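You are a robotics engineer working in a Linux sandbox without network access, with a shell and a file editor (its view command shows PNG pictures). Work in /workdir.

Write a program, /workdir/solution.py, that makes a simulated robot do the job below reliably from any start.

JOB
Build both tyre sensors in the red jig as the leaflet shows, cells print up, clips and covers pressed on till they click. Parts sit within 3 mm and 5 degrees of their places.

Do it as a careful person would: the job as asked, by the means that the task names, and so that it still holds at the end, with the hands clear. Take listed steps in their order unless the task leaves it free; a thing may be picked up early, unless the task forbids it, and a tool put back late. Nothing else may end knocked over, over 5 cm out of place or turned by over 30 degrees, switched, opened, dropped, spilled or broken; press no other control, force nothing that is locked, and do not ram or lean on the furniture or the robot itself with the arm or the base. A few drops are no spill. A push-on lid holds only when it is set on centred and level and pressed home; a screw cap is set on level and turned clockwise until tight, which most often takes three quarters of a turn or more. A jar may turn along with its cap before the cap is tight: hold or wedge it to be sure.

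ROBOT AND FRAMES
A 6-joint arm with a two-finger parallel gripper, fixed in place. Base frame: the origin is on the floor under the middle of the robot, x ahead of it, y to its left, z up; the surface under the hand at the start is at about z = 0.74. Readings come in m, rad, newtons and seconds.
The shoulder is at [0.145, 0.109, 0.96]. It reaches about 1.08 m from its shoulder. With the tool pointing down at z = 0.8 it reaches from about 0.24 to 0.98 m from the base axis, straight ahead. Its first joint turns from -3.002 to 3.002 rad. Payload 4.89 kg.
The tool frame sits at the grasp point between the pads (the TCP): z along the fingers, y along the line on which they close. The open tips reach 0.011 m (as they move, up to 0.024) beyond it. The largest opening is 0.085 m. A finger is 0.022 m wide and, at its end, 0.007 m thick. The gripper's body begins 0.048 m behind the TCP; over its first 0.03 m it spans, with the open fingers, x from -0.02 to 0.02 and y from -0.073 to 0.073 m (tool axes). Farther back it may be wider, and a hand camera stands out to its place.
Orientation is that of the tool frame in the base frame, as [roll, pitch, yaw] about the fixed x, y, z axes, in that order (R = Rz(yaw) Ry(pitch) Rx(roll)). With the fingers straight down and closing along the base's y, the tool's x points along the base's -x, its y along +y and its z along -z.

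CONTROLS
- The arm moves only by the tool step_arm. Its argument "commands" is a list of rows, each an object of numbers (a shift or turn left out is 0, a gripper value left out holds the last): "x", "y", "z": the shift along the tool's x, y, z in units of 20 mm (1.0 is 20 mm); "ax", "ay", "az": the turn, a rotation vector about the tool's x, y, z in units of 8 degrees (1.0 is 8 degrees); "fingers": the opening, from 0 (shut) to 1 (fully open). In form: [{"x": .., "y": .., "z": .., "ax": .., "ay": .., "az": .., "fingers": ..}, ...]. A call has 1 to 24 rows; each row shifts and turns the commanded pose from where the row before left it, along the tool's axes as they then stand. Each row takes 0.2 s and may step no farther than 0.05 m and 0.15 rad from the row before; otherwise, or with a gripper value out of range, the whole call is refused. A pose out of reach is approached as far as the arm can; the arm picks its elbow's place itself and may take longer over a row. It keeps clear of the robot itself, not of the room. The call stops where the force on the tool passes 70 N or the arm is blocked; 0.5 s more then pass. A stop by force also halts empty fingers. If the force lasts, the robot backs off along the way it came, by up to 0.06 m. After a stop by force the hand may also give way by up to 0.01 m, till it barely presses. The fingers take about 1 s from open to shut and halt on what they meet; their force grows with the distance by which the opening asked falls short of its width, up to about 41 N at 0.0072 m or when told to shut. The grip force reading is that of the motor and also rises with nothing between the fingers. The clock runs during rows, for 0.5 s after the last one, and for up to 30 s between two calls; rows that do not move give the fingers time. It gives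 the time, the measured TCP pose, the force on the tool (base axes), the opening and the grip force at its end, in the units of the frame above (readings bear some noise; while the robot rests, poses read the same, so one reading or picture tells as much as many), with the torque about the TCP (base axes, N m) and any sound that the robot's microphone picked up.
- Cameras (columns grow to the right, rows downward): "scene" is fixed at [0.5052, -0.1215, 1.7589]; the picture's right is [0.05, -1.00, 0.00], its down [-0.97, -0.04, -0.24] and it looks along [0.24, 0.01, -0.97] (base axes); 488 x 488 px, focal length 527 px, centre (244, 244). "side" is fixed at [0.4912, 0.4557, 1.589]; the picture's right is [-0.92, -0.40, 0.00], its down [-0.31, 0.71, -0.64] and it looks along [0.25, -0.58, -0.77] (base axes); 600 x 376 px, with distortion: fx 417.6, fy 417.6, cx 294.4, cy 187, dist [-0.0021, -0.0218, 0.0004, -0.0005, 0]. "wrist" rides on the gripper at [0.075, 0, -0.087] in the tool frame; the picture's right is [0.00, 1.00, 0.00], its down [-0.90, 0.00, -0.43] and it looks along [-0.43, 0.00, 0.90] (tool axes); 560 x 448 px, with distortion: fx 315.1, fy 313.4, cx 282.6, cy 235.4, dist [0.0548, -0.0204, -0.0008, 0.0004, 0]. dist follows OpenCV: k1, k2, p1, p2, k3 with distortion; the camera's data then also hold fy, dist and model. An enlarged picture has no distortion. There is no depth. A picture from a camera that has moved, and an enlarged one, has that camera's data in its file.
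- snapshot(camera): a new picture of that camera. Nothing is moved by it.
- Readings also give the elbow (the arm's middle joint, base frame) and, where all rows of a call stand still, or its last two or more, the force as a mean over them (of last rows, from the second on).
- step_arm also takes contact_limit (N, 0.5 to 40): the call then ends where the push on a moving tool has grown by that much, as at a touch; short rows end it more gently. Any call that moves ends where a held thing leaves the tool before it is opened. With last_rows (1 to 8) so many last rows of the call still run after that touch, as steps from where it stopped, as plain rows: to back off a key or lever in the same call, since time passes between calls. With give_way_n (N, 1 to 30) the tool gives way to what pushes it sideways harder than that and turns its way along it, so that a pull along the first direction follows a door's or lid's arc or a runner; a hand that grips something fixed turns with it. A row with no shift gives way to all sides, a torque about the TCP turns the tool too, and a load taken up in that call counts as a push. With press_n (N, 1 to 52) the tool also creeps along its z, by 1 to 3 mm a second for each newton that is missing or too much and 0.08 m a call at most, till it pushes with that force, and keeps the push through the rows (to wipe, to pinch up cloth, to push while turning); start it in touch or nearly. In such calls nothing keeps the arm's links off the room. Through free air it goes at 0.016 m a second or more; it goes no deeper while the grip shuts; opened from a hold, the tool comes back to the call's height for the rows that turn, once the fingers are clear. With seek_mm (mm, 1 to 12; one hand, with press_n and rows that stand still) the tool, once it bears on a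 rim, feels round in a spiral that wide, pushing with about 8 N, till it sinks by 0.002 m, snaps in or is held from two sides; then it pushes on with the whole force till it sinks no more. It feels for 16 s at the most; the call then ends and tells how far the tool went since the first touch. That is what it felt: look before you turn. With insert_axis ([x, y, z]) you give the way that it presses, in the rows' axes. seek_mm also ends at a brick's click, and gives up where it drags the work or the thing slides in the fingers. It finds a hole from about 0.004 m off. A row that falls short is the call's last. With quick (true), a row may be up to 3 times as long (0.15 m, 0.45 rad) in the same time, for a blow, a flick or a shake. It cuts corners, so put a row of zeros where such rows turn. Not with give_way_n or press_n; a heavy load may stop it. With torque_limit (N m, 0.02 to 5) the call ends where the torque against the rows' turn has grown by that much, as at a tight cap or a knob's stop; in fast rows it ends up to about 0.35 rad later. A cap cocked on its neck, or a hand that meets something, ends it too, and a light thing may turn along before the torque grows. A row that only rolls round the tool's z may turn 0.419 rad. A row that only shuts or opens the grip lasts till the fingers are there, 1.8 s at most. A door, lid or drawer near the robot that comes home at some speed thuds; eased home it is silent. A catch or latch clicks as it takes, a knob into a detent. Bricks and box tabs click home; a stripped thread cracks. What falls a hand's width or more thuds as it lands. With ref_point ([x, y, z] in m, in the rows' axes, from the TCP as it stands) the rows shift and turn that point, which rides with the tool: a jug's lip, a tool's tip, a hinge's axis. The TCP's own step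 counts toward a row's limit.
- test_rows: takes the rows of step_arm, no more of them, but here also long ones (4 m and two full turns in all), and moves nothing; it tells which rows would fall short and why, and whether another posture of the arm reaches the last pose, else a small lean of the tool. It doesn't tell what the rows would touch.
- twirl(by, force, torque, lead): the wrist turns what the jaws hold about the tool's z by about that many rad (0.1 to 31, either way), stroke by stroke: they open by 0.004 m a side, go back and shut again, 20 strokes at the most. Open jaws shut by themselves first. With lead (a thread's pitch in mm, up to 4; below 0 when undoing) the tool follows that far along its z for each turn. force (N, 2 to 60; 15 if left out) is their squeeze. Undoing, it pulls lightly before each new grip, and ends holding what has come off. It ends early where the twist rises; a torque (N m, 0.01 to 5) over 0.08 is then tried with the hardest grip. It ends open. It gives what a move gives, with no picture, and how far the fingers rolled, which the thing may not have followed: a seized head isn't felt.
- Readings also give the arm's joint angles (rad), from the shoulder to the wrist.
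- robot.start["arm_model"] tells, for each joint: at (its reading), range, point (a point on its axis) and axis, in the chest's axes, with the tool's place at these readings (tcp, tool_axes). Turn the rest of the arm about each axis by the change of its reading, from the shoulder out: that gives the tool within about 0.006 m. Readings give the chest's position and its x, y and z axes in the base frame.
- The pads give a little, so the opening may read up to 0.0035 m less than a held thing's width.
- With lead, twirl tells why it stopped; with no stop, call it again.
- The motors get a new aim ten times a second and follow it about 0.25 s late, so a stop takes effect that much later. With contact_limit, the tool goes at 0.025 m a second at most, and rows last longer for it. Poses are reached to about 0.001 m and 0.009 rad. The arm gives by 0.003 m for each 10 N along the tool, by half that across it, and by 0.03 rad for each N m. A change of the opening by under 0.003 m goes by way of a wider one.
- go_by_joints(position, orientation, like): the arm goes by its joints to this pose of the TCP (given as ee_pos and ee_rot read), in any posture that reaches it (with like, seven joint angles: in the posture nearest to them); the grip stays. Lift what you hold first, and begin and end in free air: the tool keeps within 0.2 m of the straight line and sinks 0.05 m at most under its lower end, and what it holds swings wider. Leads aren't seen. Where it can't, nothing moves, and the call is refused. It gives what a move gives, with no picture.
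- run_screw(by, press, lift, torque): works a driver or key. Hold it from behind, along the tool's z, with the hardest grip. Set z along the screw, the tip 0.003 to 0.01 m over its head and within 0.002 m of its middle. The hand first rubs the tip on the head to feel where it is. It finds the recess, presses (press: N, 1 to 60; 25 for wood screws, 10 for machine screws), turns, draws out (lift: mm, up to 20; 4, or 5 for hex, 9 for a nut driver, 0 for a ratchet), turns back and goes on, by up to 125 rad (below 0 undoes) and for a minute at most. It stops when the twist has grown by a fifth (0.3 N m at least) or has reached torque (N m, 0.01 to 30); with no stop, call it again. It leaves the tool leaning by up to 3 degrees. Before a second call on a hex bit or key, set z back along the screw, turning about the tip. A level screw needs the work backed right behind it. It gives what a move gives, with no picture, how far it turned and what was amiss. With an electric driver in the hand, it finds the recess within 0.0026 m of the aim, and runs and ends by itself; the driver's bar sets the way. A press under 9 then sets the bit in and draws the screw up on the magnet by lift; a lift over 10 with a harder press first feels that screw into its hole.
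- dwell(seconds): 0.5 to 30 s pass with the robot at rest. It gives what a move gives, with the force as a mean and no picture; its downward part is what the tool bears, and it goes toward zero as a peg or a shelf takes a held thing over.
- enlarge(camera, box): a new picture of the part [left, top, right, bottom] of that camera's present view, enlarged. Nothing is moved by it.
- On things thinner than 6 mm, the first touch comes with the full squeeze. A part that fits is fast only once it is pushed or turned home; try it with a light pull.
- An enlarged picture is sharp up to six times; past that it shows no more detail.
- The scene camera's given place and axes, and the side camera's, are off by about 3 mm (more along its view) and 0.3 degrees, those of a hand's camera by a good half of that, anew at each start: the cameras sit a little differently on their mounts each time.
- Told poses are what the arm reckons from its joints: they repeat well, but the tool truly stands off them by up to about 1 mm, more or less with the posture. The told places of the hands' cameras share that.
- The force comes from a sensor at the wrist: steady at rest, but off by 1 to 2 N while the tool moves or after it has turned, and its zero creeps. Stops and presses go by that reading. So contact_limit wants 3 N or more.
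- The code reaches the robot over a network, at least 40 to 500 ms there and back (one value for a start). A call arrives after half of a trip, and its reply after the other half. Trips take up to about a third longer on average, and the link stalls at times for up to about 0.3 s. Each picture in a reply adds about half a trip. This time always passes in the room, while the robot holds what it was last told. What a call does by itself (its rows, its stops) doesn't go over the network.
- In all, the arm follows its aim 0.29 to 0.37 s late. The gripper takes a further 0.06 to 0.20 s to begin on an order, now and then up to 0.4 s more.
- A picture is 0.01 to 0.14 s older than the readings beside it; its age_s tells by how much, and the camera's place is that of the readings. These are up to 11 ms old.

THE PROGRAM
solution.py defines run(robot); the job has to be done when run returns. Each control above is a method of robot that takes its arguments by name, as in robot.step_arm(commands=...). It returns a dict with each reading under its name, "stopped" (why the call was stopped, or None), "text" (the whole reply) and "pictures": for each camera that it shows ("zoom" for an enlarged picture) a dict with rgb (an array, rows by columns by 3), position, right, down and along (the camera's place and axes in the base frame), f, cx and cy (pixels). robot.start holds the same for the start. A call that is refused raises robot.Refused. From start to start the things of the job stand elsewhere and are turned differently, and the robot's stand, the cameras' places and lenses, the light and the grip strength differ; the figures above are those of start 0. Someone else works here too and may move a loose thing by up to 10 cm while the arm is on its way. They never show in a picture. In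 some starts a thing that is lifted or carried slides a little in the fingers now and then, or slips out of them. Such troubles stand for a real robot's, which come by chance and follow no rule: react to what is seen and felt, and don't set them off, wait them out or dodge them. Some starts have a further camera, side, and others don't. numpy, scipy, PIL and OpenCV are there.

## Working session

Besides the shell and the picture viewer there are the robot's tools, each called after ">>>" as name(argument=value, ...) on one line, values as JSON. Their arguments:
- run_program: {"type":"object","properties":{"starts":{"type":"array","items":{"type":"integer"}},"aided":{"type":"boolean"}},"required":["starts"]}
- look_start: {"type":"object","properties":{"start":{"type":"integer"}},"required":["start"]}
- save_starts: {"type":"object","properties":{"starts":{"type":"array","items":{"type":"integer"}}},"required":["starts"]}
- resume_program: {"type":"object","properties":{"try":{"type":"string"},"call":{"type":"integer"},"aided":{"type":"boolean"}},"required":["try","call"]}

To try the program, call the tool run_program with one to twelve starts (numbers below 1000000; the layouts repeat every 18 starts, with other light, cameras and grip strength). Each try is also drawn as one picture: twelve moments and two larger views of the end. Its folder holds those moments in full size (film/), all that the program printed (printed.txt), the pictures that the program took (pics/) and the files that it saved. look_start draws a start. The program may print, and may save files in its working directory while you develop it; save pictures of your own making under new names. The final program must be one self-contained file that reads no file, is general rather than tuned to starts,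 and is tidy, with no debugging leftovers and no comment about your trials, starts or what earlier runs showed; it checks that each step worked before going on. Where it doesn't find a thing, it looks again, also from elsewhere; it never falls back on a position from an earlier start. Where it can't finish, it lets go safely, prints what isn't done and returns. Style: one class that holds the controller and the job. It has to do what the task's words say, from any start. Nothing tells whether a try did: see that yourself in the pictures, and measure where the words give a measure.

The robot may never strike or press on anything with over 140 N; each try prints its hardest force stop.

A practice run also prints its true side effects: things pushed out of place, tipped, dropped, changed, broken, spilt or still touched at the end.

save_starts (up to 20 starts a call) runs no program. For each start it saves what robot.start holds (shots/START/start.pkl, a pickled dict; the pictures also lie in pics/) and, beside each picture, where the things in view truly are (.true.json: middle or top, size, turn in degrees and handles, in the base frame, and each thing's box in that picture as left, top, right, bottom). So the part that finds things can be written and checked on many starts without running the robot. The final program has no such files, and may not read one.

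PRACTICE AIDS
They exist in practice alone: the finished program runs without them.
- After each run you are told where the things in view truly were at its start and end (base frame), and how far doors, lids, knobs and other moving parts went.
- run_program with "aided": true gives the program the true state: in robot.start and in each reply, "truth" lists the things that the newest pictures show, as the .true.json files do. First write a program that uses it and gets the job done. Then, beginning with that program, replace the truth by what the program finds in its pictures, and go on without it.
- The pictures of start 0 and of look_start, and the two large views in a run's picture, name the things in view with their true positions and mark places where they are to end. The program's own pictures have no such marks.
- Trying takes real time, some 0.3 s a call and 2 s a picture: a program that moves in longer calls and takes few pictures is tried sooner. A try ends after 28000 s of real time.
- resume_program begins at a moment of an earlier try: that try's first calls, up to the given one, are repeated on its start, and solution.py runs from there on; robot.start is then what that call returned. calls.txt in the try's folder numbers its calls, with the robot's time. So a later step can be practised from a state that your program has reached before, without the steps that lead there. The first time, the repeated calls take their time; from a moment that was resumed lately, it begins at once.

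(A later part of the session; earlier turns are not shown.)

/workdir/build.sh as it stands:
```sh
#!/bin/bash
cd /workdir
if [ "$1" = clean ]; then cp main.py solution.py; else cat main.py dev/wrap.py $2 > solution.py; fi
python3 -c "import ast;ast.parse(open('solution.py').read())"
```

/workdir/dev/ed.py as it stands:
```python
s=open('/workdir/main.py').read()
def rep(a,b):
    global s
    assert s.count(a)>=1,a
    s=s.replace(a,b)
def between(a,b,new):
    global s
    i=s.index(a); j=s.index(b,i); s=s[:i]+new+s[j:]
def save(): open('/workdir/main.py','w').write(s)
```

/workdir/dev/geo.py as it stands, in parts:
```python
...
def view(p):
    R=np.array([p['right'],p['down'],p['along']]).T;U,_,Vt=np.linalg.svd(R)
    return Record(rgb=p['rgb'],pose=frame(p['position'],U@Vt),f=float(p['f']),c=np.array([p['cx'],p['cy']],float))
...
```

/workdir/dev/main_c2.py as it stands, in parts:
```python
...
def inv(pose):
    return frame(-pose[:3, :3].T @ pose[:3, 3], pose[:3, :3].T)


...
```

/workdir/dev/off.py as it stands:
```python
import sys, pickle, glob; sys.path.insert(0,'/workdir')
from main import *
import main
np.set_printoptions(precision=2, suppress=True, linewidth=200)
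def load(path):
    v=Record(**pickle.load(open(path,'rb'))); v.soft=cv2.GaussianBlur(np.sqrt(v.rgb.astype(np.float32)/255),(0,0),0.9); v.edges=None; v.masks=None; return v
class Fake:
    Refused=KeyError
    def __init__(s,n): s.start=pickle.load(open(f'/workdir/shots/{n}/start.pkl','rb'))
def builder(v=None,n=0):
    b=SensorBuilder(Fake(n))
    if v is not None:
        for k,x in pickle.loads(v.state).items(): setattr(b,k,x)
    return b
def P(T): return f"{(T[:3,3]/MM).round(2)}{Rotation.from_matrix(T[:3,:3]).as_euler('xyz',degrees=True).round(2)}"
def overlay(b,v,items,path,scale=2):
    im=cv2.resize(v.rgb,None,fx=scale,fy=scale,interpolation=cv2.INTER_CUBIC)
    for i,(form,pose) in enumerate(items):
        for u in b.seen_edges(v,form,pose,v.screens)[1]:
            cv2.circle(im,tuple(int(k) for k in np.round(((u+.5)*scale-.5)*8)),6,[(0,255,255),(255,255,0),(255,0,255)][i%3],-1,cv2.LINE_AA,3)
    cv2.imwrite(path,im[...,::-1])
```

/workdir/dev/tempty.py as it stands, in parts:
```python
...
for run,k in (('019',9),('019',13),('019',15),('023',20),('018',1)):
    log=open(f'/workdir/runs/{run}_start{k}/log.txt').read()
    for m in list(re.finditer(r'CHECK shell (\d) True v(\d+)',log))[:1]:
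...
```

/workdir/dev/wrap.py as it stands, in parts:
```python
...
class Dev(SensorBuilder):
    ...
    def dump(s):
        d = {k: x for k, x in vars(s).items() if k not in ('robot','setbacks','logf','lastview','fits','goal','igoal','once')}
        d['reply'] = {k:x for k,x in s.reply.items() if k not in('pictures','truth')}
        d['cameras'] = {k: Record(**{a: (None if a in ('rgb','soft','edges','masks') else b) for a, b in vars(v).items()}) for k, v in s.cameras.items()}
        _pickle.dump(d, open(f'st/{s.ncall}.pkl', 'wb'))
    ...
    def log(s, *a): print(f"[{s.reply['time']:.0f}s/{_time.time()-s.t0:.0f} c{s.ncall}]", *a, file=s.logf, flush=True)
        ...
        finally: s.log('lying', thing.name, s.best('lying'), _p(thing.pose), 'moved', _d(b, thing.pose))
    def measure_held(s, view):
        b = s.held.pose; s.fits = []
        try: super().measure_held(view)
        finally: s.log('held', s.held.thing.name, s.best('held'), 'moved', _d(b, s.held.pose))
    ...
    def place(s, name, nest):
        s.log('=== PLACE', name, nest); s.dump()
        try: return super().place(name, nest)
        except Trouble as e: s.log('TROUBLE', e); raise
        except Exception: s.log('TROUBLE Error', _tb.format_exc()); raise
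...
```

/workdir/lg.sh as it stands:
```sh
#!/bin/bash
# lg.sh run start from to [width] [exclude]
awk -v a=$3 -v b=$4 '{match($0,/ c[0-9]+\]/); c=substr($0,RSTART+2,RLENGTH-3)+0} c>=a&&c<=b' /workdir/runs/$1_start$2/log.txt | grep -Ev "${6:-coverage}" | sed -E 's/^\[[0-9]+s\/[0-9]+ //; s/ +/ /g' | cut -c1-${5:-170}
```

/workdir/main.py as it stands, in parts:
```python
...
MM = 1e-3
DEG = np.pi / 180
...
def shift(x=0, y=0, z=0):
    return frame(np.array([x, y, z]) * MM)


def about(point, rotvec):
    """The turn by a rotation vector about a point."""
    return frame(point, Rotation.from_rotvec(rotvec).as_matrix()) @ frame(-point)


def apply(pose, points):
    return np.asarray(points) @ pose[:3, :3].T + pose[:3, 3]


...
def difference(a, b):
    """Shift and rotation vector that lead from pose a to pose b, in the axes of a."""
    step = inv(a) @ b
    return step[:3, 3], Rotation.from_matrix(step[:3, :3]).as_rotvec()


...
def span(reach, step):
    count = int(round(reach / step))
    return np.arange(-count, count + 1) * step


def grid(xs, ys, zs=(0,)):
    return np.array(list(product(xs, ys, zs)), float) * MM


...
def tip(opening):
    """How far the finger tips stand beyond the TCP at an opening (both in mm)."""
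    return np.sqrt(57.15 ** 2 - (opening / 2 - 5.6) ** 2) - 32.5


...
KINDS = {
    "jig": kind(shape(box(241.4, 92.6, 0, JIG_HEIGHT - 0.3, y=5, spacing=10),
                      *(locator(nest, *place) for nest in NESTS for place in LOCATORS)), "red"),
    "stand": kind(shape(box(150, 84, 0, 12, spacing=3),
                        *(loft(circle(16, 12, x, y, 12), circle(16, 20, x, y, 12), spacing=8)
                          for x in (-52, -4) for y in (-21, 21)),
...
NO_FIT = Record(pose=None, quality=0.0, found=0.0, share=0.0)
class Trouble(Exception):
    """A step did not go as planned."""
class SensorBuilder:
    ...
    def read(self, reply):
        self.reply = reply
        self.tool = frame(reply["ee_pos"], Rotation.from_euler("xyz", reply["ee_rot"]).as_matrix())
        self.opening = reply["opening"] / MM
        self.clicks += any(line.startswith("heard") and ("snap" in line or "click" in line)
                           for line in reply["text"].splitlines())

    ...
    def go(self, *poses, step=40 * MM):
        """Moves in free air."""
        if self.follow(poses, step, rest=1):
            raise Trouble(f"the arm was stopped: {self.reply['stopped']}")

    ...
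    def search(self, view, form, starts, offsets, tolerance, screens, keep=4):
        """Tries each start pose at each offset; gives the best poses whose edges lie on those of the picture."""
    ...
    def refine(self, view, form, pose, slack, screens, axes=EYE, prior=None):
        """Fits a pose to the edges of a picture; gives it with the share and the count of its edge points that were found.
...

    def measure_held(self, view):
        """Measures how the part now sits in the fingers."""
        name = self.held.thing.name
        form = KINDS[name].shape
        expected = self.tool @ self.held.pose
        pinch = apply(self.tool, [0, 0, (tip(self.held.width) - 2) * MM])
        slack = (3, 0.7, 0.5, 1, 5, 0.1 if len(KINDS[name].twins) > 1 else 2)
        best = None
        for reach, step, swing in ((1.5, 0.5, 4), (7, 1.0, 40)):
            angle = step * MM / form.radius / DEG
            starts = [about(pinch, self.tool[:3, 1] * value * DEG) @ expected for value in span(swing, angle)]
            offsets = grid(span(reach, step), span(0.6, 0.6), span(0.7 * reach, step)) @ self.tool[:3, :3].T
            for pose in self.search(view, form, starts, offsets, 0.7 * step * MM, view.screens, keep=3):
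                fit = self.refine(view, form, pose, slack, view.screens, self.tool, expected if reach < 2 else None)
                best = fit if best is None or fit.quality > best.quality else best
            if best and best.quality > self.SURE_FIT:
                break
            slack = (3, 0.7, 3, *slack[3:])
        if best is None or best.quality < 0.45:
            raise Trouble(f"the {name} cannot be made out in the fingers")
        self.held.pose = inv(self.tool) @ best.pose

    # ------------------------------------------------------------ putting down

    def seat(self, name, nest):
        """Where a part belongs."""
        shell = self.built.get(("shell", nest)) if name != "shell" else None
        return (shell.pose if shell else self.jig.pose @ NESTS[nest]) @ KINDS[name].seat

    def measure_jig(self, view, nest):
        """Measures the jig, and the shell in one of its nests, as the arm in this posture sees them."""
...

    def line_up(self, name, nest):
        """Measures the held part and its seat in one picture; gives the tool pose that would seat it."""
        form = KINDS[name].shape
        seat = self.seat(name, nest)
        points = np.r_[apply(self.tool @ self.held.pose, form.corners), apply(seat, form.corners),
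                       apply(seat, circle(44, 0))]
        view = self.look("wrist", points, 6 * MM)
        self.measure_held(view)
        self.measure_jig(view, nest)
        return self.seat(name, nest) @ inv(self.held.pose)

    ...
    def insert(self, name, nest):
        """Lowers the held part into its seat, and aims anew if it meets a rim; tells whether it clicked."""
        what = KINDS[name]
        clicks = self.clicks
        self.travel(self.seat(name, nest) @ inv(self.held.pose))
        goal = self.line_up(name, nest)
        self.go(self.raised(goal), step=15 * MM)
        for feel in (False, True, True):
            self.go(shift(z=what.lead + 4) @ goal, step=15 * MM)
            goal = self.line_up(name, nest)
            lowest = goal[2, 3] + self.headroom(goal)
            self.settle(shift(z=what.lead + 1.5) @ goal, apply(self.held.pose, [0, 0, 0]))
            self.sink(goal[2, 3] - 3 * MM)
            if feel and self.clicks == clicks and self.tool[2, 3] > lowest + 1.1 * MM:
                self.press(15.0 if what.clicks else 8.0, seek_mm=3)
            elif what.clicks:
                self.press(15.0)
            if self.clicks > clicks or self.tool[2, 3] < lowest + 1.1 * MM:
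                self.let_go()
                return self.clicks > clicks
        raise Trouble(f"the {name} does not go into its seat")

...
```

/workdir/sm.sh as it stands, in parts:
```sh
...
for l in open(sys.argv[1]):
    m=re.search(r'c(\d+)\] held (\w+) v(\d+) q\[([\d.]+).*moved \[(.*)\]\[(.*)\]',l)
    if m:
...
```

```bash
cd /workdir/dev && cat > theld2.py <<'P'
import warnings; warnings.filterwarnings('ignore')
from off import *
import re,time
def stages(self,view):
    name = self.held.thing.name
    form = KINDS[name].shape
    expected = self.tool @ self.held.pose
    pinch = apply(self.tool, [0, 0, (tip(self.held.width) - 2) * MM])
    slack = (3, 0.7, 0.5, 1, 5, 0.1 if len(KINDS[name].twins) > 1 else 2)
    out=[]
    for reach, step, swing in ((1.5, 0.5, 4), (7, 1.0, 40)):
        best=NO_FIT
        angle = step * MM / form.radius / DEG
        starts = [about(pinch, self.tool[:3, 1] * value * DEG) @ expected for value in span(swing, angle)]
        offsets = grid(span(reach, step), span(0.6, 0.6), span(0.7 * reach, step)) @ self.tool[:3, :3].T
        for pose in self.search(view, form, starts, offsets, 0.7 * step * MM, view.screens, keep=3):
            fit = self.refine(view, form, pose, slack, view.screens, self.tool, expected if reach < 2 else None)
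            best = fit if fit.quality > best.quality else best
        slack = (3, 0.7, 3, *slack[3:])
        out.append((best.quality,(apply(best.pose,form.middle)-apply(expected,form.middle))@self.tool[:3,:3]/MM, difference(expected,best.pose)[1]/DEG) if best.pose is not None else (0,np.zeros(3),np.zeros(3)))
    return out
res=[]
for d in sorted(glob.glob('/workdir/runs/0*_start*')):
    if int(d.split('/')[-1][:3]) not in (18,19,24,20,23) or int(d.split('start')[1])%2!=int(sys.argv[1]): continue
    lines=open(d+'/log.txt').read().split('\n')
    first=True
    for i,l in enumerate(lines):
        if '=== PLACE' in l: first=True
        m=re.search(r'\] held (\w+) v(\d+)',l)
        if m and first:
            first=False
            lz=None
            for l2 in lines[i:]:
                if 'TROUBLE' in l2: break
                m2=re.search(r'LETGO \w+ \[(.*)\]',l2)
                if m2: lz=float(m2[1].split()[2]); break
            v=load(f'{d}/v/{int(m[2]):03d}.pkl'); b=builder(v,0); t=time.time()
            o=stages(b,v); res.append((d.split('/')[-1],int(m[2]),m[1],o,lz,time.time()-t))
pickle.dump(res,open(f'/tmp/held{sys.argv[1]}.pkl','wb'))
P
(OMP_NUM_THREADS=1 python3 theld2.py 0 & OMP_NUM_THREADS=1 python3 theld2.py 1; wait) 2>&1 | tail; python3 - <<'P'
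import pickle,numpy as np
np.set_printoptions(precision=1,suppress=True)
res=pickle.load(open('/tmp/held0.pkl','rb'))+pickle.load(open('/tmp/held1.pkl','rb'))
for name in ('shell','board','cell','clip','cover'):
    R=[r for r in res if r[2]==name]
    print(name,len(R),'q1 pct',np.percentile([r[3][0][0] for r in R],[0,10,50,90]).round(2).tolist(),'t',round(np.mean([r[5] for r in R]),2))
    for r in sorted(R,key=lambda r:r[3][0][0]-r[3][1][0])[:9]:
        a,b=r[3]; print('   ',r[0],r[1],'%.2f'%a[0],a[1],a[2],'-> %.2f'%b[0],b[1],b[2],'letgo',r[4])
P
```

```text
shell 60 q1 pct [0.74, 0.79, 0.83, 0.89] t 1.17
    023_start24 24 0.85 [ 0.2 -0.3  0.3] [-0.   0.  -0.1] -> 0.89 [ 0.2 -0.3  0.5] [-0.5  0.  -0. ] letgo -0.03
    023_start19 28 0.87 [ 0.5 -0.4  0.5] [-0.1 -0.1  0.4] -> 0.90 [ 0.4 -0.5  0.8] [-0.2  0.   0.4] letgo -0.27
    023_start19 20 0.79 [-0.1 -0.4  0.3] [ 0.  -0.   0.2] -> 0.81 [-0.2 -0.4  0.5] [-0.2  0.   0.2] letgo -0.07
    024_start102 19 0.82 [ 0.1 -0.   0.3] [-0.1  0.1 -0.2] -> 0.84 [ 0.  -0.   0.5] [-0.3  0.1 -0.2] letgo -0.13
    024_start106 19 0.81 [ 0.6 -0.4  0.3] [-0.1 -0.1 -0.2] -> 0.82 [ 0.5 -0.5  0.4] [-0.2 -0.1 -0.2] letgo -0.11
    024_start106 23 0.84 [ 0.2 -0.5  0.2] [ 0.  -0.1 -0.1] -> 0.85 [ 0.1 -0.5  0.3] [-0.4 -0.1 -0.1] letgo -0.01
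    020_start22 74 0.88 [ 0.5 -0.2 -0.3] [-0.3  0.3  0.8] -> 0.89 [ 0.6 -0.2 -0.4] [-0.1  0.3  0.8] letgo 0.07
    024_start104 20 0.85 [-0.2 -0.   0.3] [-0.1 -0.1  0. ] -> 0.86 [-0.2 -0.   0.5] [-0.3 -0.1  0. ] letgo -0.38
    024_start105 19 0.79 [0.2 0.5 0.1] [-0.1 -0.2  0.5] -> 0.79 [0.2 0.6 0.3] [-0.4 -0.3  0.5] letgo 0.15
board 59 q1 pct [0.82, 0.88, 0.93, 0.99] t 0.39
    024_start102 27 0.90 [1.  0.1 0.4] [-0.  -3.3  0. ] -> 1.00 [-0.3  0.1  3.1] [-0.  -0.8  0. ] letgo None
    018_start12 29 0.86 [ 2.  -0.7  0.2] [ 0.   2.3 -0.2] -> 0.96 [ 0.2 -0.7  3.2] [ 0.  -0.1 -0.4] letgo 1.18
    023_start21 163 0.87 [-0.4 -0.5  0.1] [ 0.  -0.1 -0.2] -> 0.95 [-1.4 -0.5  1.8] [ 0.1 -1.7 -0.3] letgo 0.47
    024_start100 44 0.88 [ 0.5 -0.3  0.1] [ 0.1  0.2 -0.2] -> 0.96 [ 0.1 -0.3  0.7] [ 0.1 -0.6 -0.2] letgo -0.03
    019_start15 28 0.92 [ 0.6 -0.4 -0. ] [ 0.1 -0.2 -0.4] -> 0.98 [ 0.2 -0.4  0.6] [ 0.1 -1.  -0.4] letgo 0.21
    024_start101 55 0.92 [ 0.3 -0.6  0.1] [ 0.   0.5 -0.2] -> 0.98 [-0.5 -0.7  1.3] [ 0.1 -2.4 -0.3] letgo 0.25
    024_start100 28 0.94 [ 0.4 -0.3  0.1] [ 0.1 -0.2 -0.1] -> 0.99 [-0.1 -0.3  0.9] [ 0.1 -1.  -0.1] letgo -0.38
    018_start7 43 0.92 [-0.4 -0.4  0.1] [ 0.  -0.5 -0.5] -> 0.97 [-0.8 -0.5  0.7] [ 0.  -1.  -0.6] letgo -0.01
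    020_start33 108 0.93 [ 1.1 -0.6  0.1] [ 0.  -0.3 -0.2] -> 0.98 [ 0.9 -0.7  0.5] [ 0.  -0.6 -0.4] letgo -0.28
cell 56 q1 pct [0.8, 0.87, 0.92, 0.96] t 0.47
    023_start20 100 0.83 [-0.5 -0.1  0.2] [-0.   0.1 -0. ] -> 0.90 [-1.9 -0.   2.1] [ 0.  -2.2 -0. ] letgo 2.47
    024_start104 48 0.85 [-0.1  0.1  0.2] [ 0.1 -0.4 -0. ] -> 0.91 [-0.8  0.1  1.3] [ 0.2 -1.6 -0. ] letgo 2.21
    019_start9 44 0.81 [0.2 0.  0.1] [-0.3 -0.4  0. ] -> 0.86 [-0.4  0.   1. ] [-0.2 -1.5  0. ] letgo 1.9
    020_start28 210 0.81 [ 0.4 -0.2  0.2] [-0.1 -0.5  0. ] -> 0.86 [-0.2 -0.2  1.1] [-0.1 -1.5  0. ] letgo 2.3
    019_start9 60 0.80 [ 0.1 -0.   0.1] [-0.1 -0.7 -0. ] -> 0.85 [-0.5 -0.   1. ] [-0.  -1.7 -0. ] letgo 2.5
    023_start23 56 0.89 [ 0.3 -0.5  0.2] [-0.3 -0.3 -0. ] -> 0.93 [-0.7 -0.5  1.5] [-0.2 -2.2  0. ] letgo 0.64
    019_start14 57 0.87 [ 0.1 -0.   0.2] [-0.3 -0.2  0. ] -> 0.90 [-0.6 -0.1  1.1] [-0.3 -1.3  0. ] letgo 1.79
    023_start23 128 0.88 [ 0.5 -0.5  0.2] [-0.2 -0.  -0. ] -> 0.92 [-0.4 -0.5  1.6] [-0.1 -1.6  0. ] letgo 0.3
    024_start107 54 0.88 [-0.4  0.3  0.2] [-0.2 -0.2  0. ] -> 0.91 [-1.4  0.3  1.5] [-0.2 -1.8  0. ] letgo 1.84
clip 56 q1 pct [0.83, 0.88, 0.93, 0.98] t 0.33
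    020_start22 276 0.85 [ 0.3 -0.1  0. ] [ 0.2  0.1 -0.8] -> 0.99 [ 0.1 -0.4  0.3] [-0.6  0.3  1.3] letgo -0.06
    018_start7 51 0.88 [-1.1 -0.4  0. ] [ 0.3 -0.   0. ] -> 0.98 [-2.6 -0.5  2.2] [ 0.1  0.6 -0.7] letgo 0.47
    024_start102 54 0.83 [-0.2  0.1 -0.1] [ 0.1  0.3 -1.2] -> 0.93 [-1.4  0.1  2.1] [ 0.3  1.6 -1.9] letgo 0.27
    024_start100 55 0.92 [ 0.4 -0.4  0.1] [-0.2 -1.1  1.2] -> 0.98 [-0.7 -0.3  1.4] [-0.5  0.4  0.7] letgo -0.16
    023_start23 71 0.84 [ 0.1 -0.6  0.1] [-0.3  0.9 -0.1] -> 0.89 [-1.1 -0.6  1.8] [-0.4  0.7 -0.6] letgo 0.72
    024_start107 58 0.89 [ 0.4  0.3 -0.1] [ 0.1 -0.2  0.3] -> 0.93 [ 1.5  0.3 -1.9] [0.1 0.8 0.1] letgo 0.17
    019_start15 53 0.93 [ 0.2 -0.5  0.2] [-0.   1.6 -0.6] -> 0.96 [ 0.2 -0.5  0.3] [-0.  -0.1 -0.7] letgo 0.04
    019_start13 47 0.95 [-0.1 -0.2 -0. ] [0.1 1.6 0.1] -> 0.97 [ 0.6 -0.3 -0.9] [ 0.2 -0.3 -0.1] letgo -0.1
    019_start14 78 0.91 [ 0.1 -0.1  0. ] [ 0.1  2.3 -0.4] -> 0.93 [-0.6 -0.1  1.2] [ 0.1  0.9 -0.9] letgo 0.12
cover 56 q1 pct [0.58, 0.93, 0.99, 1.0] t 0.76
    018_start12 62 0.59 [-2.3  0.6 -0.5] [-0.1  0.2  0.1] -> 0.99 [-0.3 -0.6 -3.6] [0.1 0.  0. ] letgo 2.04
    024_start105 39 0.58 [-2.1 -0.8 -1. ] [ 1.9  0.  -0.1] -> 0.95 [ 0.2  0.6 -3.8] [-0.1 -0.1 -0.1] letgo 2.24
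    023_start20 118 0.73 [-2.3  0.8 -1.3] [2.1 0.4 0.1] -> 0.90 [-0.1  0.  -4.3] [-1.5 -0.  -0.3] letgo 2.44
    023_start23 150 0.79 [-1.   0.5 -1.1] [ 1.7 -0.  -0.1] -> 0.93 [ 0.9 -0.5 -3.7] [-1.5  0.  -0.1] letgo -0.08
    020_start33 154 0.89 [ 0.5 -0.6 -0. ] [ 0.  -0.4  0. ] -> 0.99 [ 0.3 -0.6  0.2] [-0.  -0.6  0. ] letgo 0.82
    023_start21 383 0.95 [-0.8 -0.3 -0.2] [-0.1 -0.  -0.1] -> 0.97 [-0.7 -0.4 -0.3] [-0.2  0.1  0. ] letgo -0.41
    019_start14 65 0.95 [ 0.1 -0.  -0.4] [ 0.2 -0.2 -0. ] -> 0.97 [ 0.1 -0.  -0.5] [ 0.1 -0.2 -0. ] letgo 0.5
    024_start101 67 0.98 [-0.4 -0.6  0. ] [-0.  -0.1 -0.3] -> 0.99 [-0.4 -0.6  0. ] [-0.  -0.  -0.2] letgo -1.85
    023_start23 75 0.94 [ 0.1 -0.6  0.5] [ 0.4 -0.2 -0.1] -> 0.95 [-0.1 -0.6  0.7] [ 0.6 -0.  -0. ] letgo -0.67
```

```bash
cd /workdir && python3 - <<'P'
import sys; sys.path.insert(0,'dev')
from ed import *
import ed
between('''    def measure_held(self, view):''','''    # ------------------------------------------------------------ putting down''','''    def measure_held(self, view, wary):
        """Measures how the part now sits in the fingers.

        Depth shows poorly, so a slide along the fingers counts only if it fits clearly better, or when wary of one.
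        """
        name = self.held.thing.name
        form = KINDS[name].shape
        expected = self.tool @ self.held.pose
        pinch = apply(self.tool, [0, 0, (tip(self.held.width) - 2) * MM])
        spin = 0.1 if len(KINDS[name].twins) > 1 else 2
        best = NO_FIT
        for reach, step, swing, depth, prior in ((1.5, 0.5, 4, 0.5, expected), (7, 1.0, 40, 3, None)):
            needed = best.quality + 0.11 * (best.quality > self.SURE_FIT and not wary)
            if needed > 1:
                break
            angle = step * MM / form.radius / DEG
            starts = [about(pinch, self.tool[:3, 1] * value * DEG) @ expected for value in span(swing, angle)]
            offsets = grid(span(reach, step), span(0.6, 0.6), span(0.7 * reach, step)) @ self.tool[:3, :3].T
            for pose in self.search(view, form, starts, offsets, 0.7 * step * MM, view.screens, keep=3):
                fit = self.refine(view, form, pose, (3, 0.7, depth, 1, 5, spin), view.screens, self.tool, prior)
                if fit.quality > max(needed, best.quality):
                    best = fit
        if best.quality < 0.45:
            raise Trouble(f"the {name} cannot be made out in the fingers")
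        self.held.pose = inv(self.tool) @ best.pose

''')
rep("def line_up(self, name, nest):","def line_up(self, name, nest, wary=False):")
rep("        self.measure_held(view)\n","        self.measure_held(view, wary)\n")
rep('''        for feel in (False, True, True):
            self.go(shift(z=what.lead + 4) @ goal, step=15 * MM)
            goal = self.line_up(name, nest)
''','''        for feel, wary in ((False, False), (True, False), (True, True)):
            self.go(shift(z=what.lead + 4) @ goal, step=15 * MM)
            goal = self.line_up(name, nest, wary)
''')
ed.save()
s=open('dev/wrap.py').read()
s=s.replace("def measure_held(s, view):","def measure_held(s, view, wary):").replace("try: super().measure_held(view)","try: super().measure_held(view, wary)")
open('dev/wrap.py','w').write(s)
P
cat > dev/theld3.py <<'P'
import warnings; warnings.filterwarnings('ignore')
from off import *
for run,k,n in (('024',102,27),('024',102,30),('024',102,43),('018',12,29),('018',7,51),('023',23,150),('024',105,39),('023',20,100),('023',24,24)):
    for wary in (False,True):
        v=load(f'/workdir/runs/{run}_start{k}/v/{n:03d}.pkl'); b=builder(v,0); p=b.held.pose
        b.measure_held(v,wary); print(run,k,n,b.held.thing.name,wary,(b.held.pose[:3,3]-p[:3,3])/MM,difference(p,b.held.pose)[1]/DEG)
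P
cd dev && python3 theld3.py; cd ..; ./lg.sh 024 105 150 175 170
```

```text
024 102 27 board False [0.8  0.05 0.41] [-0.02 -3.29  0.02]
024 102 27 board True [-0.4   0.06  3.12] [-0.02 -0.84  0.02]
024 102 30 board False [ 0.28 -0.01  0.23] [0.01 2.88 0.01]
024 102 30 board True [-0.99 -0.06  2.1 ] [-0.02  1.37  0.06]
024 102 43 board False [0.7  0.08 0.07] [ 0.06 -0.09 -0.34]
024 102 43 board True [0.7  0.08 0.07] [ 0.06 -0.09 -0.34]
018 12 29 board False [ 2.19 -0.74  0.17] [ 0.03  2.33 -0.2 ]
018 12 29 board True [ 0.17 -0.69  3.23] [ 0.03 -0.11 -0.4 ]
018 7 51 clip False [-1.15 -0.38  0.04] [ 0.28 -0.04  0.01]
018 7 51 clip True [-2.53 -0.64  2.26] [ 0.14  0.62 -0.71]
023 23 150 cover False [ 1.04 -0.53 -3.7 ] [-1.52  0.05 -0.09]
023 23 150 cover True [ 1.04 -0.53 -3.7 ] [-1.52  0.05 -0.09]
024 105 39 cover False [ 0.16  0.6  -3.84] [-0.06 -0.1  -0.12]
024 105 39 cover True [ 0.16  0.6  -3.84] [-0.06 -0.1  -0.12]
023 20 100 cell False [-0.54 -0.05  0.19] [-0.04  0.09 -0.  ]
023 20 100 cell True [-2.01 -0.03  2.09] [ 0.03 -2.25 -0.  ]
023 24 24 shell False [ 0.22 -0.28  0.27] [-0.01  0.01 -0.06]
023 24 24 shell True [ 0.25 -0.28  0.33] [-0.46  0.03 -0.05]
c150] mv 2 [686. -73.5 801.1] err [-0.3 -0.56 -0.75] 0.44 F [-0.3, -2.4, -2.6] op 84.6 g 0.0 
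c151] mv 4 [685.7 -72.8 770.9] err [-0.6 0.14 0.17] 0.58 F [-1.0, -2.5, -2.4] op 84.6 g 0.0 
c152] mv 3 [687.2 -73.4 769.7] err [ 0.9 -0.31 0.97] 0.0 F [-0.4, -2.3, -2.4] op 84.6 g 0.0 
c153] mv 3 [685.9 -72.5 768.4] err [-0.4 0.59 -0.33] 0.0 F [-0.2, -2.5, -2.4] op 84.6 g 0.1 
c154] mv 3 [686.2 -73.7 768.2] err [-0.1 -0.61 -0.53] 0.0 F [-0.3, -2.9, -2.2] op 84.6 g 0.1 
c155] mv 3 [686.8 -71.9 769.4] err [0.5 1.19 0.67] 0.0 F [-0.3, -2.9, -2.7] op 84.6 g 0.1 
c156] mv 6 {'contact_limit': 5.0} [686.5 -72.1 754.3] err [-0.3 -0.2 -0.23] 0.0 F [0.0, -0.1, -0.1] op 84.6 g 0.1 
c157] mv 2 [686.4 -72.1 754.6] err [-0.1 0. 0.3] 0.0 F [0.0, 0.3, 0.6] op 76.0 g 29.7 
c158] mv 5 [686.4 -72.4 806.5] err [ 0. -0.3 -0.43] 0.08 F [-0.1, 0.4, -0.3] op 76.0 g 29.2 
c159] mv 20 [800.2 -43.8 806.9] err [-0.35 -0.14 0.12] 0.21 F [0.0, 1.6, 1.5] op 76.0 g 29.4 
c160] held cover v39 q[0.95, 0.73, 0.67, 0.58] moved [-0.62 -0.19 3.83][-0.06 -0.1 -0.12]
c160] jig 39 [0.87, 0.9] moved [-0.04 -0.43 -0.06][ 0. 0. -0.18] shell [-0.09 -0.03 -0. ][ 0. 0. -0.26]
c161] mv 2 [800.6 -43.9 805.7] err [0.34 0.27 0.44] 0.24 F [0.2, 2.2, 0.9] op 76.0 g 29.9 
c162] mv 4 [800.2 -43.6 775.3] err [-0.06 0.57 -0.03] 0.46 F [0.1, 1.3, 1.5] op 76.0 g 29.9 
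c163] held cover v40 q[0.96, 0.95, 0.95] moved [ 0.01 0.03 -0. ][0.05 0.08 0.09]
c163] jig 40 [0.92, 0.92] moved [ 0.29 0.07 -0.18][-0. 0. -0.05] shell [-0.05 -0.01 0. ][ 0. 0. -0.08]
c163] headroom 2.5
c164] mv 3 [799.6 -45.1 772.5] err [-0.62 -0.69 -0.16] 0.15 F [0.2, 2.3, 1.5] op 76.0 g 30.3 
c165] mv 3 [800.4 -44.5 772.6] err [ 0.21 -0.11 -0.06] 0.0 F [-0.1, 1.4, 0.7] op 76.0 g 29.6 
c166] mv 4 {'contact_limit': 4.0} [800.4 -44.4 769.9] err [0. 0.1 5.25] 0.0 F [-0.1, 0.3, 0.7] op 76.0 g 30.3 STOP
c167] mv 10 {'press_n': 15.0} [800.5 -44.4 769.7] err [ 0.1 0. -0.2] 0.35 F [-3.6, 0.3, 15.0] op 76.0 g 30.0 
c168] mv 8 {'press_n': 1.5} [800.5 -44.3 769.9] err [0. 0.1 0.2] 0.27 F [0.1, 0.2, 0.6] op 76.0 g 29.8 
c168] LETGO cover [0.3 0.11 2.24]
c169] mv 2 [800.8 -44.4 768.7] err [ 0.3 -0.1 -1.2] 0.0 F [0.4, 0.6, 0.3] op 81.1 g 0.0 
c170] mv 3 [800.4 -44.3 803.7] err [-0.4 0.1 0.17] 0.0 F [0.3, 0.4, 0.2] op 81.1 g 0.0 
c171] mv 2 [800.5 -44.3 803.6] err [ 0.1 0. -0.1] 0.11 F [0.7, 0.8, 0.0] op 0.0 g 23.9 
c172] mv 2 [800.5 -44.3 816. ] err [0. 0. 1.06] 0.11 F [0.4, 0.0, -0.3] op 0.0 g 24.5 
c173] mv 14 [799.7 -43.9 814.1] err [ 0.05 -0.03 -0.73] 0.5 F [0.4, 1.2, 1.5] op 0.0 g 24.1 
c174] mv 3 [799.7 -43.8 798.7] err [0.05 0.07 0.17] 0.46 F [0.8, 1.5, 1.3] op 0.0 g 24.0 
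c175] mv 5 {'contact_limit': 4.0} [799.3 -43.7 791.2] err [-0.4 0.1 3.67] 0.0 F [-0.4, 0.1, 0.1] op 0.0 g 19.8 heard: snap | STOP
```

```bash
cd /workdir && ./build.sh clean && cp main.py dev/main_c5b.py && cmp main.py solution.py
```

```text
(no output)
```

>>> run_program(starts=[108,109,110,111,112,113,114,115,116,117,118,119])

```text
start 108: the program ran to its end; ended at 468 s after 277 calls; force stops 0; side effects: none; picture: runs/025_start108/film.png
truly, at the start (base frame, m): sensor shell middle [0.688, -0.089, 0.752], turned 179.0 degrees; radio board middle [0.875, -0.357, 0.764], turned -101.0 degrees; button cell middle [0.883, -0.309, 0.762], turned -101.0 degrees; sensor shell middle [0.883, 0.23, 0.752], turned 26.0 degrees; radio board middle [0.916, -0.364, 0.764], turned -101.0 degrees; button cell middle [0.925, -0.317, 0.762], turned -101.0 degrees; contact clip middle [0.767, -0.2, 0.742], turned -89.0 degrees; snap cover middle [0.826, 0.108, 0.746], turned 137.0 degrees; contact clip middle [0.672, -0.26, 0.742], turned 154.0 degrees; snap cover middle [0.643, 0.052, 0.746], turned 118.0 degrees
truly, at the end (base frame, m): sensor shell middle [0.874, -0.044, 0.764], turned -90.0 degrees; radio board middle [0.851, -0.061, 0.761], turned -90.0 degrees; button cell middle [0.851, -0.022, 0.759], turned -159.0 degrees; sensor shell middle [0.874, -0.156, 0.764], turned -90.0 degrees; radio board middle [0.85, -0.173, 0.761], turned -91.0 degrees; button cell middle [0.851, -0.134, 0.759], turned -159.0 degrees; contact clip middle [0.85, -0.032, 0.76], turned -90.0 degrees; snap cover middle [0.85, -0.044, 0.763], turned -90.0 degrees; contact clip middle [0.85, -0.144, 0.76], turned -89.0 degrees; snap cover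 middle [0.85, -0.156, 0.763], turned -90.0 degrees
shell 1: the shell is not where it was
Both sensors are built.

start 109: the program ran to its end; ended at 492 s after 292 calls; force stops 0; side effects: none; picture: runs/025_start109/film.png
truly, at the start (base frame, m): sensor shell middle [0.64, 0.147, 0.752], turned 64.0 degrees; radio board middle [0.731, -0.302, 0.764], turned -113.0 degrees; button cell middle [0.75, -0.257, 0.762], turned -113.0 degrees; sensor shell middle [0.773, 0.326, 0.752], turned 117.0 degrees; radio board middle [0.77, -0.318, 0.764], turned -113.0 degrees; button cell middle [0.789, -0.274, 0.762], turned -113.0 degrees; contact clip middle [0.864, -0.084, 0.742], turned -27.0 degrees; snap cover middle [0.748, 0.118, 0.746], turned -176.0 degrees; contact clip middle [0.935, -0.176, 0.742], turned -41.0 degrees; snap cover middle [0.659, -0.059, 0.746], turned -70.0 degrees; small parts stand middle [0.749, -0.314, 0.75], turned -113.0 degrees
truly, at the end (base frame, m): sensor shell middle [0.823, 0.006, 0.764], turned -90.0 degrees; radio board middle [0.799, -0.01, 0.761], turned -90.0 degrees; button cell middle [0.799, 0.028, 0.759], turned -171.0 degrees; sensor shell middle [0.824, -0.106, 0.764], turned -90.0 degrees; radio board middle [0.8, -0.123, 0.761], turned -89.0 degrees; button cell middle [0.8, -0.085, 0.759], turned -172.0 degrees; contact clip middle [0.8, -0.094, 0.76], turned -90.0 degrees; snap cover middle [0.8, 0.006, 0.763], turned -90.0 degrees; contact clip middle [0.799, 0.018, 0.76], turned -89.0 degrees; snap cover middle [0.8, -0.106, 0.763], turned -90.0 degrees
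Both sensors are built.

start 110: the program ran to its end; ended at 582 s after 317 calls; force stops 0; side effects: none; picture: runs/025_start110/film.png
truly, at the start (base frame, m): sensor shell middle [0.672, -0.031, 0.752], turned 67.0 degrees; radio board middle [0.84, -0.263, 0.764], turned -64.0 degrees; button cell middle [0.819, -0.22, 0.762], turned -64.0 degrees; sensor shell middle [0.725, 0.139, 0.752], turned 126.0 degrees; radio board middle [0.878, -0.245, 0.764], turned -64.0 degrees; button cell middle [0.857, -0.202, 0.762], turned -64.0 degrees; contact clip middle [0.983, -0.228, 0.742], turned -37.0 degrees; snap cover middle [0.787, 0.378, 0.746], turned 88.0 degrees; contact clip middle [0.776, -0.134, 0.742], turned -72.0 degrees; snap cover middle [0.875, 0.205, 0.746], turned -3.0 degrees
truly, at the end (base frame, m): sensor shell middle [0.874, -0.057, 0.764], turned -90.0 degrees; radio board middle [0.85, -0.074, 0.761], turned -90.0 degrees; button cell middle [0.851, -0.036, 0.759], turned -124.0 degrees; sensor shell middle [0.874, 0.056, 0.764], turned -89.0 degrees; radio board middle [0.85, 0.039, 0.761], turned -88.0 degrees; button cell middle [0.849, 0.076, 0.759], turned -65.0 degrees; contact clip middle [0.851, -0.045, 0.76], turned -90.0 degrees; snap cover middle [0.85, -0.056, 0.763], turned -90.0 degrees; contact clip middle [0.85, 0.068, 0.76], turned -90.0 degrees; snap cover middle [0.85, 0.056, 0.763], turned -89.0 degrees
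board 1: the board left the fingers
cell 1: the cell left the fingers
Both sensors are built.

start 111: the program ran to its end; ended at 626 s after 349 calls; force stops 0; side effects: none; picture: runs/025_start111/film.png
truly, at the start (base frame, m): sensor shell middle [0.71, 0.212, 0.752], turned 9.0 degrees; radio board middle [0.752, -0.361, 0.764], turned -119.0 degrees; button cell middle [0.775, -0.319, 0.762], turned -119.0 degrees; sensor shell middle [0.534, -0.136, 0.752], turned 138.0 degrees; radio board middle [0.789, -0.381, 0.764], turned -119.0 degrees; button cell middle [0.812, -0.339, 0.762], turned -119.0 degrees; contact clip middle [0.787, -0.212, 0.742], turned -53.0 degrees; snap cover middle [0.706, 0.095, 0.746], turned 7.0 degrees; contact clip middle [0.503, -0.401, 0.742], turned -27.0 degrees; snap cover middle [0.575, 0.132, 0.746], turned -8.0 degrees; leaflet middle [0.974, -0.053, 0.873], turned -96.0 degrees
truly, at the end (base frame, m): sensor shell middle [0.723, -0.206, 0.764], turned -90.0 degrees; radio board middle [0.7, -0.112, 0.761], turned -91.0 degrees; button cell middle [0.699, -0.073, 0.759], turned -178.0 degrees; sensor shell middle [0.724, -0.094, 0.764], turned -90.0 degrees; radio board middle [0.699, -0.223, 0.761], turned -90.0 degrees; button cell middle [0.699, -0.184, 0.759], turned -179.0 degrees; contact clip middle [0.7, -0.083, 0.761], turned -90.0 degrees; snap cover middle [0.7, -0.095, 0.763], turned -90.0 degrees; contact clip middle [0.699, -0.194, 0.76], turned -89.0 degrees; snap cover middle [0.7, -0.206, 0.763], turned -90.0 degrees
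shell 2: the clip left the fingers
clip 1: the fingers met something on the way to the clip
Both sensors are built.

start 112: the program ran to its end; ended at 530 s after 307 calls; force stops 0; side effects: none; picture: runs/025_start112/film.png
truly, at the start (base frame, m): sensor shell middle [0.778, 0.14, 0.752], turned 53.0 degrees; radio board middle [0.614, -0.236, 0.764], turned -89.0 degrees; button cell middle [0.612, -0.188, 0.762], turned -89.0 degrees; sensor shell middle [0.67, 0.294, 0.752], turned -42.0 degrees; radio board middle [0.656, -0.235, 0.764], turned -89.0 degrees; button cell middle [0.654, -0.187, 0.762], turned -89.0 degrees; contact clip middle [0.794, -0.17, 0.742], turned -178.0 degrees; snap cover middle [0.563, -0.035, 0.746], turned -74.0 degrees; contact clip middle [0.602, -0.125, 0.742], turned 114.0 degrees; snap cover middle [0.557, 0.076, 0.746], turned 20.0 degrees; small parts stand middle [0.635, -0.239, 0.75], turned -89.0 degrees
truly, at the end (base frame, m): sensor shell middle [0.724, 0.056, 0.764], turned -90.0 degrees; radio board middle [0.701, -0.073, 0.761], turned -91.0 degrees; button cell middle [0.7, -0.034, 0.759], turned -150.0 degrees; sensor shell middle [0.724, -0.056, 0.764], turned -90.0 degrees; radio board middle [0.7, 0.039, 0.761], turned -89.0 degrees; button cell middle [0.701, 0.077, 0.759], turned -151.0 degrees; contact clip middle [0.7, -0.044, 0.76], turned -88.0 degrees; snap cover middle [0.7, -0.056, 0.763], turned -90.0 degrees; contact clip middle [0.701, 0.068, 0.76], turned -90.0 degrees; snap cover middle [0.7, 0.056, 0.763], turned -90.0 degrees; small parts stand middle [0.635, -0.239, 0.75], turned -89.0 degrees
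shell 1: the shell is not where it was
Both sensors are built.

start 113: the program ran to its end; ended at 596 s after 337 calls; force stops 0; side effects: none; picture: runs/025_start113/film.png
truly, at the start (base frame, m): sensor shell middle [0.948, 0.181, 0.752], turned 82.0 degrees; radio board middle [0.676, -0.258, 0.764], turned -87.0 degrees; button cell middle [0.674, -0.21, 0.762], turned -87.0 degrees; sensor shell middle [0.666, 0.15, 0.752], turned 61.0 degrees; radio board middle [0.718, -0.256, 0.764], turned -87.0 degrees; button cell middle [0.716, -0.208, 0.762], turned -87.0 degrees; contact clip middle [0.808, -0.387, 0.742], turned 172.0 degrees; snap cover middle [0.793, 0.14, 0.746], turned -131.0 degrees; contact clip middle [0.891, -0.179, 0.742], turned -124.0 degrees; snap cover middle [0.655, 0.041, 0.746], turned -169.0 degrees; small parts stand middle [0.698, -0.261, 0.75], turned -87.0 degrees
truly, at the end (base frame, m): sensor shell middle [0.824, -0.156, 0.764], turned -90.0 degrees; radio board middle [0.8, -0.173, 0.761], turned -91.0 degrees; button cell middle [0.801, -0.135, 0.759], turned -149.0 degrees; sensor shell middle [0.824, -0.045, 0.764], turned -90.0 degrees; radio board middle [0.801, -0.062, 0.761], turned -90.0 degrees; button cell middle [0.8, -0.023, 0.759], turned -149.0 degrees; contact clip middle [0.801, -0.144, 0.76], turned -90.0 degrees; snap cover middle [0.8, -0.156, 0.763], turned -90.0 degrees; contact clip middle [0.8, -0.033, 0.76], turned -89.0 degrees; snap cover middle [0.8, -0.045, 0.763], turned -90.0 degrees; small parts stand middle [0.698, -0.261, 0.75], turned -87.0 degrees
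shell 1: the shell left the fingers
Both sensors are built.

start 114: the program ran to its end; ended at 527 s after 292 calls; force stops 0; side effects: none; picture: runs/025_start114/film.png
truly, at the start (base frame, m): sensor shell middle [0.892, 0.014, 0.752], turned -81.0 degrees; radio board middle [0.683, -0.366, 0.764], turned -68.0 degrees; button cell middle [0.665, -0.322, 0.762], turned -68.0 degrees; sensor shell middle [0.821, 0.158, 0.752], turned -53.0 degrees; radio board middle [0.722, -0.35, 0.764], turned -68.0 degrees; button cell middle [0.704, -0.306, 0.762], turned -68.0 degrees; contact clip middle [0.876, -0.314, 0.742], turned 164.0 degrees; snap cover middle [0.681, -0.035, 0.746], turned -18.0 degrees; contact clip middle [0.676, -0.234, 0.742], turned -93.0 degrees; snap cover middle [0.687, 0.071, 0.746], turned -111.0 degrees
truly, at the end (base frame, m): sensor shell middle [0.824, -0.094, 0.764], turned -90.0 degrees; radio board middle [0.801, -0.223, 0.761], turned -90.0 degrees; button cell middle [0.8, -0.184, 0.759], turned -128.0 degrees; sensor shell middle [0.824, -0.206, 0.764], turned -90.0 degrees; radio board middle [0.801, -0.11, 0.761], turned -90.0 degrees; button cell middle [0.8, -0.072, 0.759], turned -128.0 degrees; contact clip middle [0.8, -0.194, 0.76], turned -89.0 degrees; snap cover middle [0.8, -0.094, 0.763], turned -90.0 degrees; contact clip middle [0.8, -0.082, 0.76], turned -88.0 degrees; snap cover middle [0.8, -0.206, 0.763], turned -90.0 degrees; small parts stand middle [0.704, -0.362, 0.75], turned -68.0 degrees
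Both sensors are built.

start 115: the program ran to its end; ended at 453 s after 270 calls; force stops 0; side effects: none; picture: runs/025_start115/film.png
truly, at the start (base frame, m): sensor shell middle [0.666, 0.289, 0.752], turned 30.0 degrees; radio board middle [0.825, -0.354, 0.764], turned -114.0 degrees; button cell middle [0.844, -0.31, 0.762], turned -114.0 degrees; sensor shell middle [0.666, 0.062, 0.752], turned -27.0 degrees; radio board middle [0.863, -0.371, 0.764], turned -114.0 degrees; button cell middle [0.882, -0.327, 0.762], turned -114.0 degrees; contact clip middle [0.717, -0.137, 0.742], turned 70.0 degrees; snap cover middle [0.663, -0.055, 0.746], turned -44.0 degrees; contact clip middle [0.659, -0.181, 0.742], turned 16.0 degrees; snap cover middle [0.873, 0.098, 0.746], turned -126.0 degrees
truly, at the end (base frame, m): sensor shell middle [0.824, -0.157, 0.764], turned -90.0 degrees; radio board middle [0.801, -0.061, 0.761], turned -90.0 degrees; button cell middle [0.8, -0.022, 0.759], turned -143.0 degrees; sensor shell middle [0.824, -0.044, 0.764], turned -90.0 degrees; radio board middle [0.8, -0.173, 0.761], turned -90.0 degrees; button cell middle [0.799, -0.135, 0.759], turned -133.0 degrees; contact clip middle [0.8, -0.032, 0.76], turned -90.0 degrees; snap cover middle [0.8, -0.156, 0.763], turned -90.0 degrees; contact clip middle [0.8, -0.145, 0.76], turned -90.0 degrees; snap cover middle [0.8, -0.044, 0.763], turned -90.0 degrees
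Both sensors are built.

start 116: the program ran to its end; ended at 498 s after 292 calls; force stops 0; side effects: none; picture: runs/025_start116/film.png
truly, at the start (base frame, m): sensor shell middle [0.825, 0.269, 0.752], turned 115.0 degrees; radio board middle [0.79, -0.301, 0.764], turned -99.0 degrees; button cell middle [0.798, -0.254, 0.762], turned -99.0 degrees; sensor shell middle [1.07, 0.272, 0.752], turned 25.0 degrees; radio board middle [0.831, -0.308, 0.764], turned -99.0 degrees; button cell middle [0.839, -0.261, 0.762], turned -99.0 degrees; contact clip middle [0.811, -0.14, 0.742], turned -91.0 degrees; snap cover middle [0.795, 0.139, 0.746], turned 33.0 degrees; contact clip middle [0.781, -0.051, 0.742], turned 161.0 degrees; snap cover middle [0.759, 0.045, 0.746], turned 3.0 degrees
truly, at the end (base frame, m): sensor shell middle [0.924, 0.006, 0.764], turned -89.0 degrees; radio board middle [0.9, -0.011, 0.761], turned -89.0 degrees; button cell middle [0.901, -0.085, 0.759], turned -159.0 degrees; sensor shell middle [0.924, -0.106, 0.764], turned -90.0 degrees; radio board middle [0.9, -0.124, 0.761], turned -88.0 degrees; button cell middle [0.9, 0.027, 0.759], turned -157.0 degrees; contact clip middle [0.9, -0.094, 0.76], turned -90.0 degrees; snap cover middle [0.9, 0.006, 0.763], turned -89.0 degrees; contact clip middle [0.899, 0.018, 0.76], turned -88.0 degrees; snap cover middle [0.9, -0.106, 0.763], turned -90.0 degrees
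Both sensors are built.

start 117: the program ran to its end; ended at 541 s after 313 calls; force stops 0; side effects: none; picture: runs/025_start117/film.png
truly, at the start (base frame, m): sensor shell middle [0.647, 0.324, 0.752], turned -48.0 degrees; radio board middle [0.701, -0.223, 0.764], turned -67.0 degrees; button cell middle [0.683, -0.179, 0.762], turned -67.0 degrees; sensor shell middle [0.866, 0.188, 0.752], turned -57.0 degrees; radio board middle [0.74, -0.207, 0.764], turned -67.0 degrees; button cell middle [0.722, -0.163, 0.762], turned -67.0 degrees; contact clip middle [0.912, -0.348, 0.742], turned 100.0 degrees; snap cover middle [0.672, -0.012, 0.746], turned 9.0 degrees; contact clip middle [0.892, -0.139, 0.742], turned -20.0 degrees; snap cover middle [0.578, 0.127, 0.746], turned 45.0 degrees
truly, at the end (base frame, m): sensor shell middle [0.824, -0.056, 0.764], turned -90.0 degrees; radio board middle [0.801, -0.072, 0.761], turned -90.0 degrees; button cell middle [0.801, -0.035, 0.759], turned -127.0 degrees; sensor shell middle [0.824, 0.056, 0.764], turned -90.0 degrees; radio board middle [0.801, 0.039, 0.761], turned -90.0 degrees; button cell middle [0.801, 0.077, 0.759], turned -128.0 degrees; snap cover middle [0.8, 0.056, 0.763], turned -90.0 degrees; snap cover middle [0.8, -0.056, 0.763], turned -90.0 degrees
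shell 1: the shell is not where it was
Both sensors are built.

start 118: the program ran to its end; ended at 741 s after 346 calls; force stops 0; side effects: none; picture: runs/025_start118/film.png
truly, at the start (base frame, m): sensor shell middle [0.571, 0.079, 0.752], turned 140.0 degrees; radio board middle [0.865, -0.271, 0.764], turned -108.0 degrees; button cell middle [0.88, -0.225, 0.762], turned -108.0 degrees; sensor shell middle [0.739, 0.129, 0.752], turned -150.0 degrees; radio board middle [0.905, -0.284, 0.764], turned -108.0 degrees; button cell middle [0.92, -0.238, 0.762], turned -108.0 degrees; contact clip middle [0.854, -0.484, 0.742], turned -146.0 degrees; snap cover middle [0.632, -0.091, 0.746], turned -113.0 degrees; contact clip middle [0.747, -0.279, 0.742], turned 58.0 degrees; snap cover middle [0.883, 0.046, 0.746], turned -10.0 degrees
truly, at the end (base frame, m): sensor shell middle [0.824, -0.155, 0.764], turned -90.0 degrees; radio board middle [0.8, -0.062, 0.761], turned -90.0 degrees; button cell middle [0.801, -0.024, 0.759], turned -170.0 degrees; sensor shell middle [0.824, -0.044, 0.764], turned -90.0 degrees; radio board middle [0.8, -0.173, 0.761], turned -90.0 degrees; button cell middle [0.8, -0.135, 0.759], turned -170.0 degrees; snap cover middle [0.8, -0.156, 0.763], turned -90.0 degrees; contact clip middle [0.8, -0.033, 0.76], turned -90.0 degrees; snap cover middle [0.8, -0.044, 0.763], turned -90.0 degrees
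clip 2: the clip left the fingers
Both sensors are built.

start 119: the program ran to its end; ended at 802 s after 396 calls; force stops 0; side effects: none; picture: runs/025_start119/film.png
truly, at the start (base frame, m): sensor shell middle [0.935, 0.187, 0.752], turned 7.0 degrees; radio board middle [0.773, -0.323, 0.764], turned -109.0 degrees; button cell middle [0.789, -0.278, 0.762], turned -109.0 degrees; sensor shell middle [0.627, 0.229, 0.752], turned -6.0 degrees; radio board middle [0.812, -0.337, 0.764], turned -109.0 degrees; button cell middle [0.828, -0.292, 0.762], turned -109.0 degrees; contact clip middle [0.697, -0.096, 0.742], turned -155.0 degrees; snap cover middle [0.7, 0.077, 0.746], turned 1.0 degrees; contact clip middle [0.904, -0.235, 0.742], turned -62.0 degrees; snap cover middle [0.603, -0.102, 0.746], turned -20.0 degrees
truly, at the end (base frame, m): sensor shell middle [0.824, -0.044, 0.764], turned -90.0 degrees; radio board middle [0.8, -0.06, 0.761], turned -91.0 degrees; button cell middle [0.8, -0.022, 0.759], turned 139.0 degrees; sensor shell middle [0.824, -0.157, 0.764], turned -90.0 degrees; radio board middle [0.8, -0.173, 0.761], turned -90.0 degrees; button cell middle [0.801, -0.135, 0.759], turned 106.0 degrees; contact clip middle [0.8, -0.032, 0.76], turned -90.0 degrees; snap cover middle [0.8, -0.044, 0.763], turned -90.0 degrees; contact clip middle [0.8, -0.145, 0.76], turned -90.0 degrees; snap cover middle [0.8, -0.157, 0.763], turned -90.0 degrees
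cell 1: the cell left the fingers
cell 1: no way to grip the cell where it lay
cell 2: the cell left the fingers
Both sensors are built.
```

```bash
cd /workdir; for k in 111 117 118 119; do ls runs/025_start$k/pics | grep -c png; ls runs/025_start$k/pics | grep png | tail -12 | tr '\n' ' '; echo; done; cat mont.py
```

```text
92
315_zoom.png 327_zoom.png 330_zoom.png 337_zoom.png 341_zoom.png 353_zoom.png 356_zoom.png 366_zoom.png 370_zoom.png 378_zoom.png 381_zoom.png 391_zoom.png 
78
278_zoom.png 282_zoom.png 298_zoom.png 299_zoom.png 302_zoom.png 313_zoom.png 316_zoom.png 332_zoom.png 337_zoom.png 344_zoom.png 347_zoom.png 356_zoom.png 
87
324_zoom.png 327_zoom.png 343_zoom.png 344_zoom.png 348_zoom.png 359_zoom.png 362_zoom.png 372_zoom.png 375_zoom.png 382_zoom.png 385_zoom.png 394_zoom.png 
140
377_zoom.png 385_zoom.png 388_zoom.png 396_zoom.png 399_zoom.png 408_zoom.png 411_zoom.png 419_zoom.png 422_zoom.png 431_zoom.png 434_zoom.png 443_zoom.png 
import sys
from PIL import Image
def mont(files,out,cols,scale=1):
    ims=[Image.open(f).convert('RGB') for f in files]
    w=max(i.width for i in ims);h=max(i.height for i in ims)
    rows=(len(ims)+cols-1)//cols
    M=Image.new('RGB',(w*cols,h*rows))
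    for k,i in enumerate(ims): M.paste(i,((k%cols)*w,(k//cols)*h))
    if scale!=1: M=M.resize((int(M.width*scale),int(M.height*scale)),Image.LANCZOS)
    M.save(out)
if __name__=='__main__':
    mont(sys.argv[4:],sys.argv[1],int(sys.argv[2]),float(sys.argv[3]))
```

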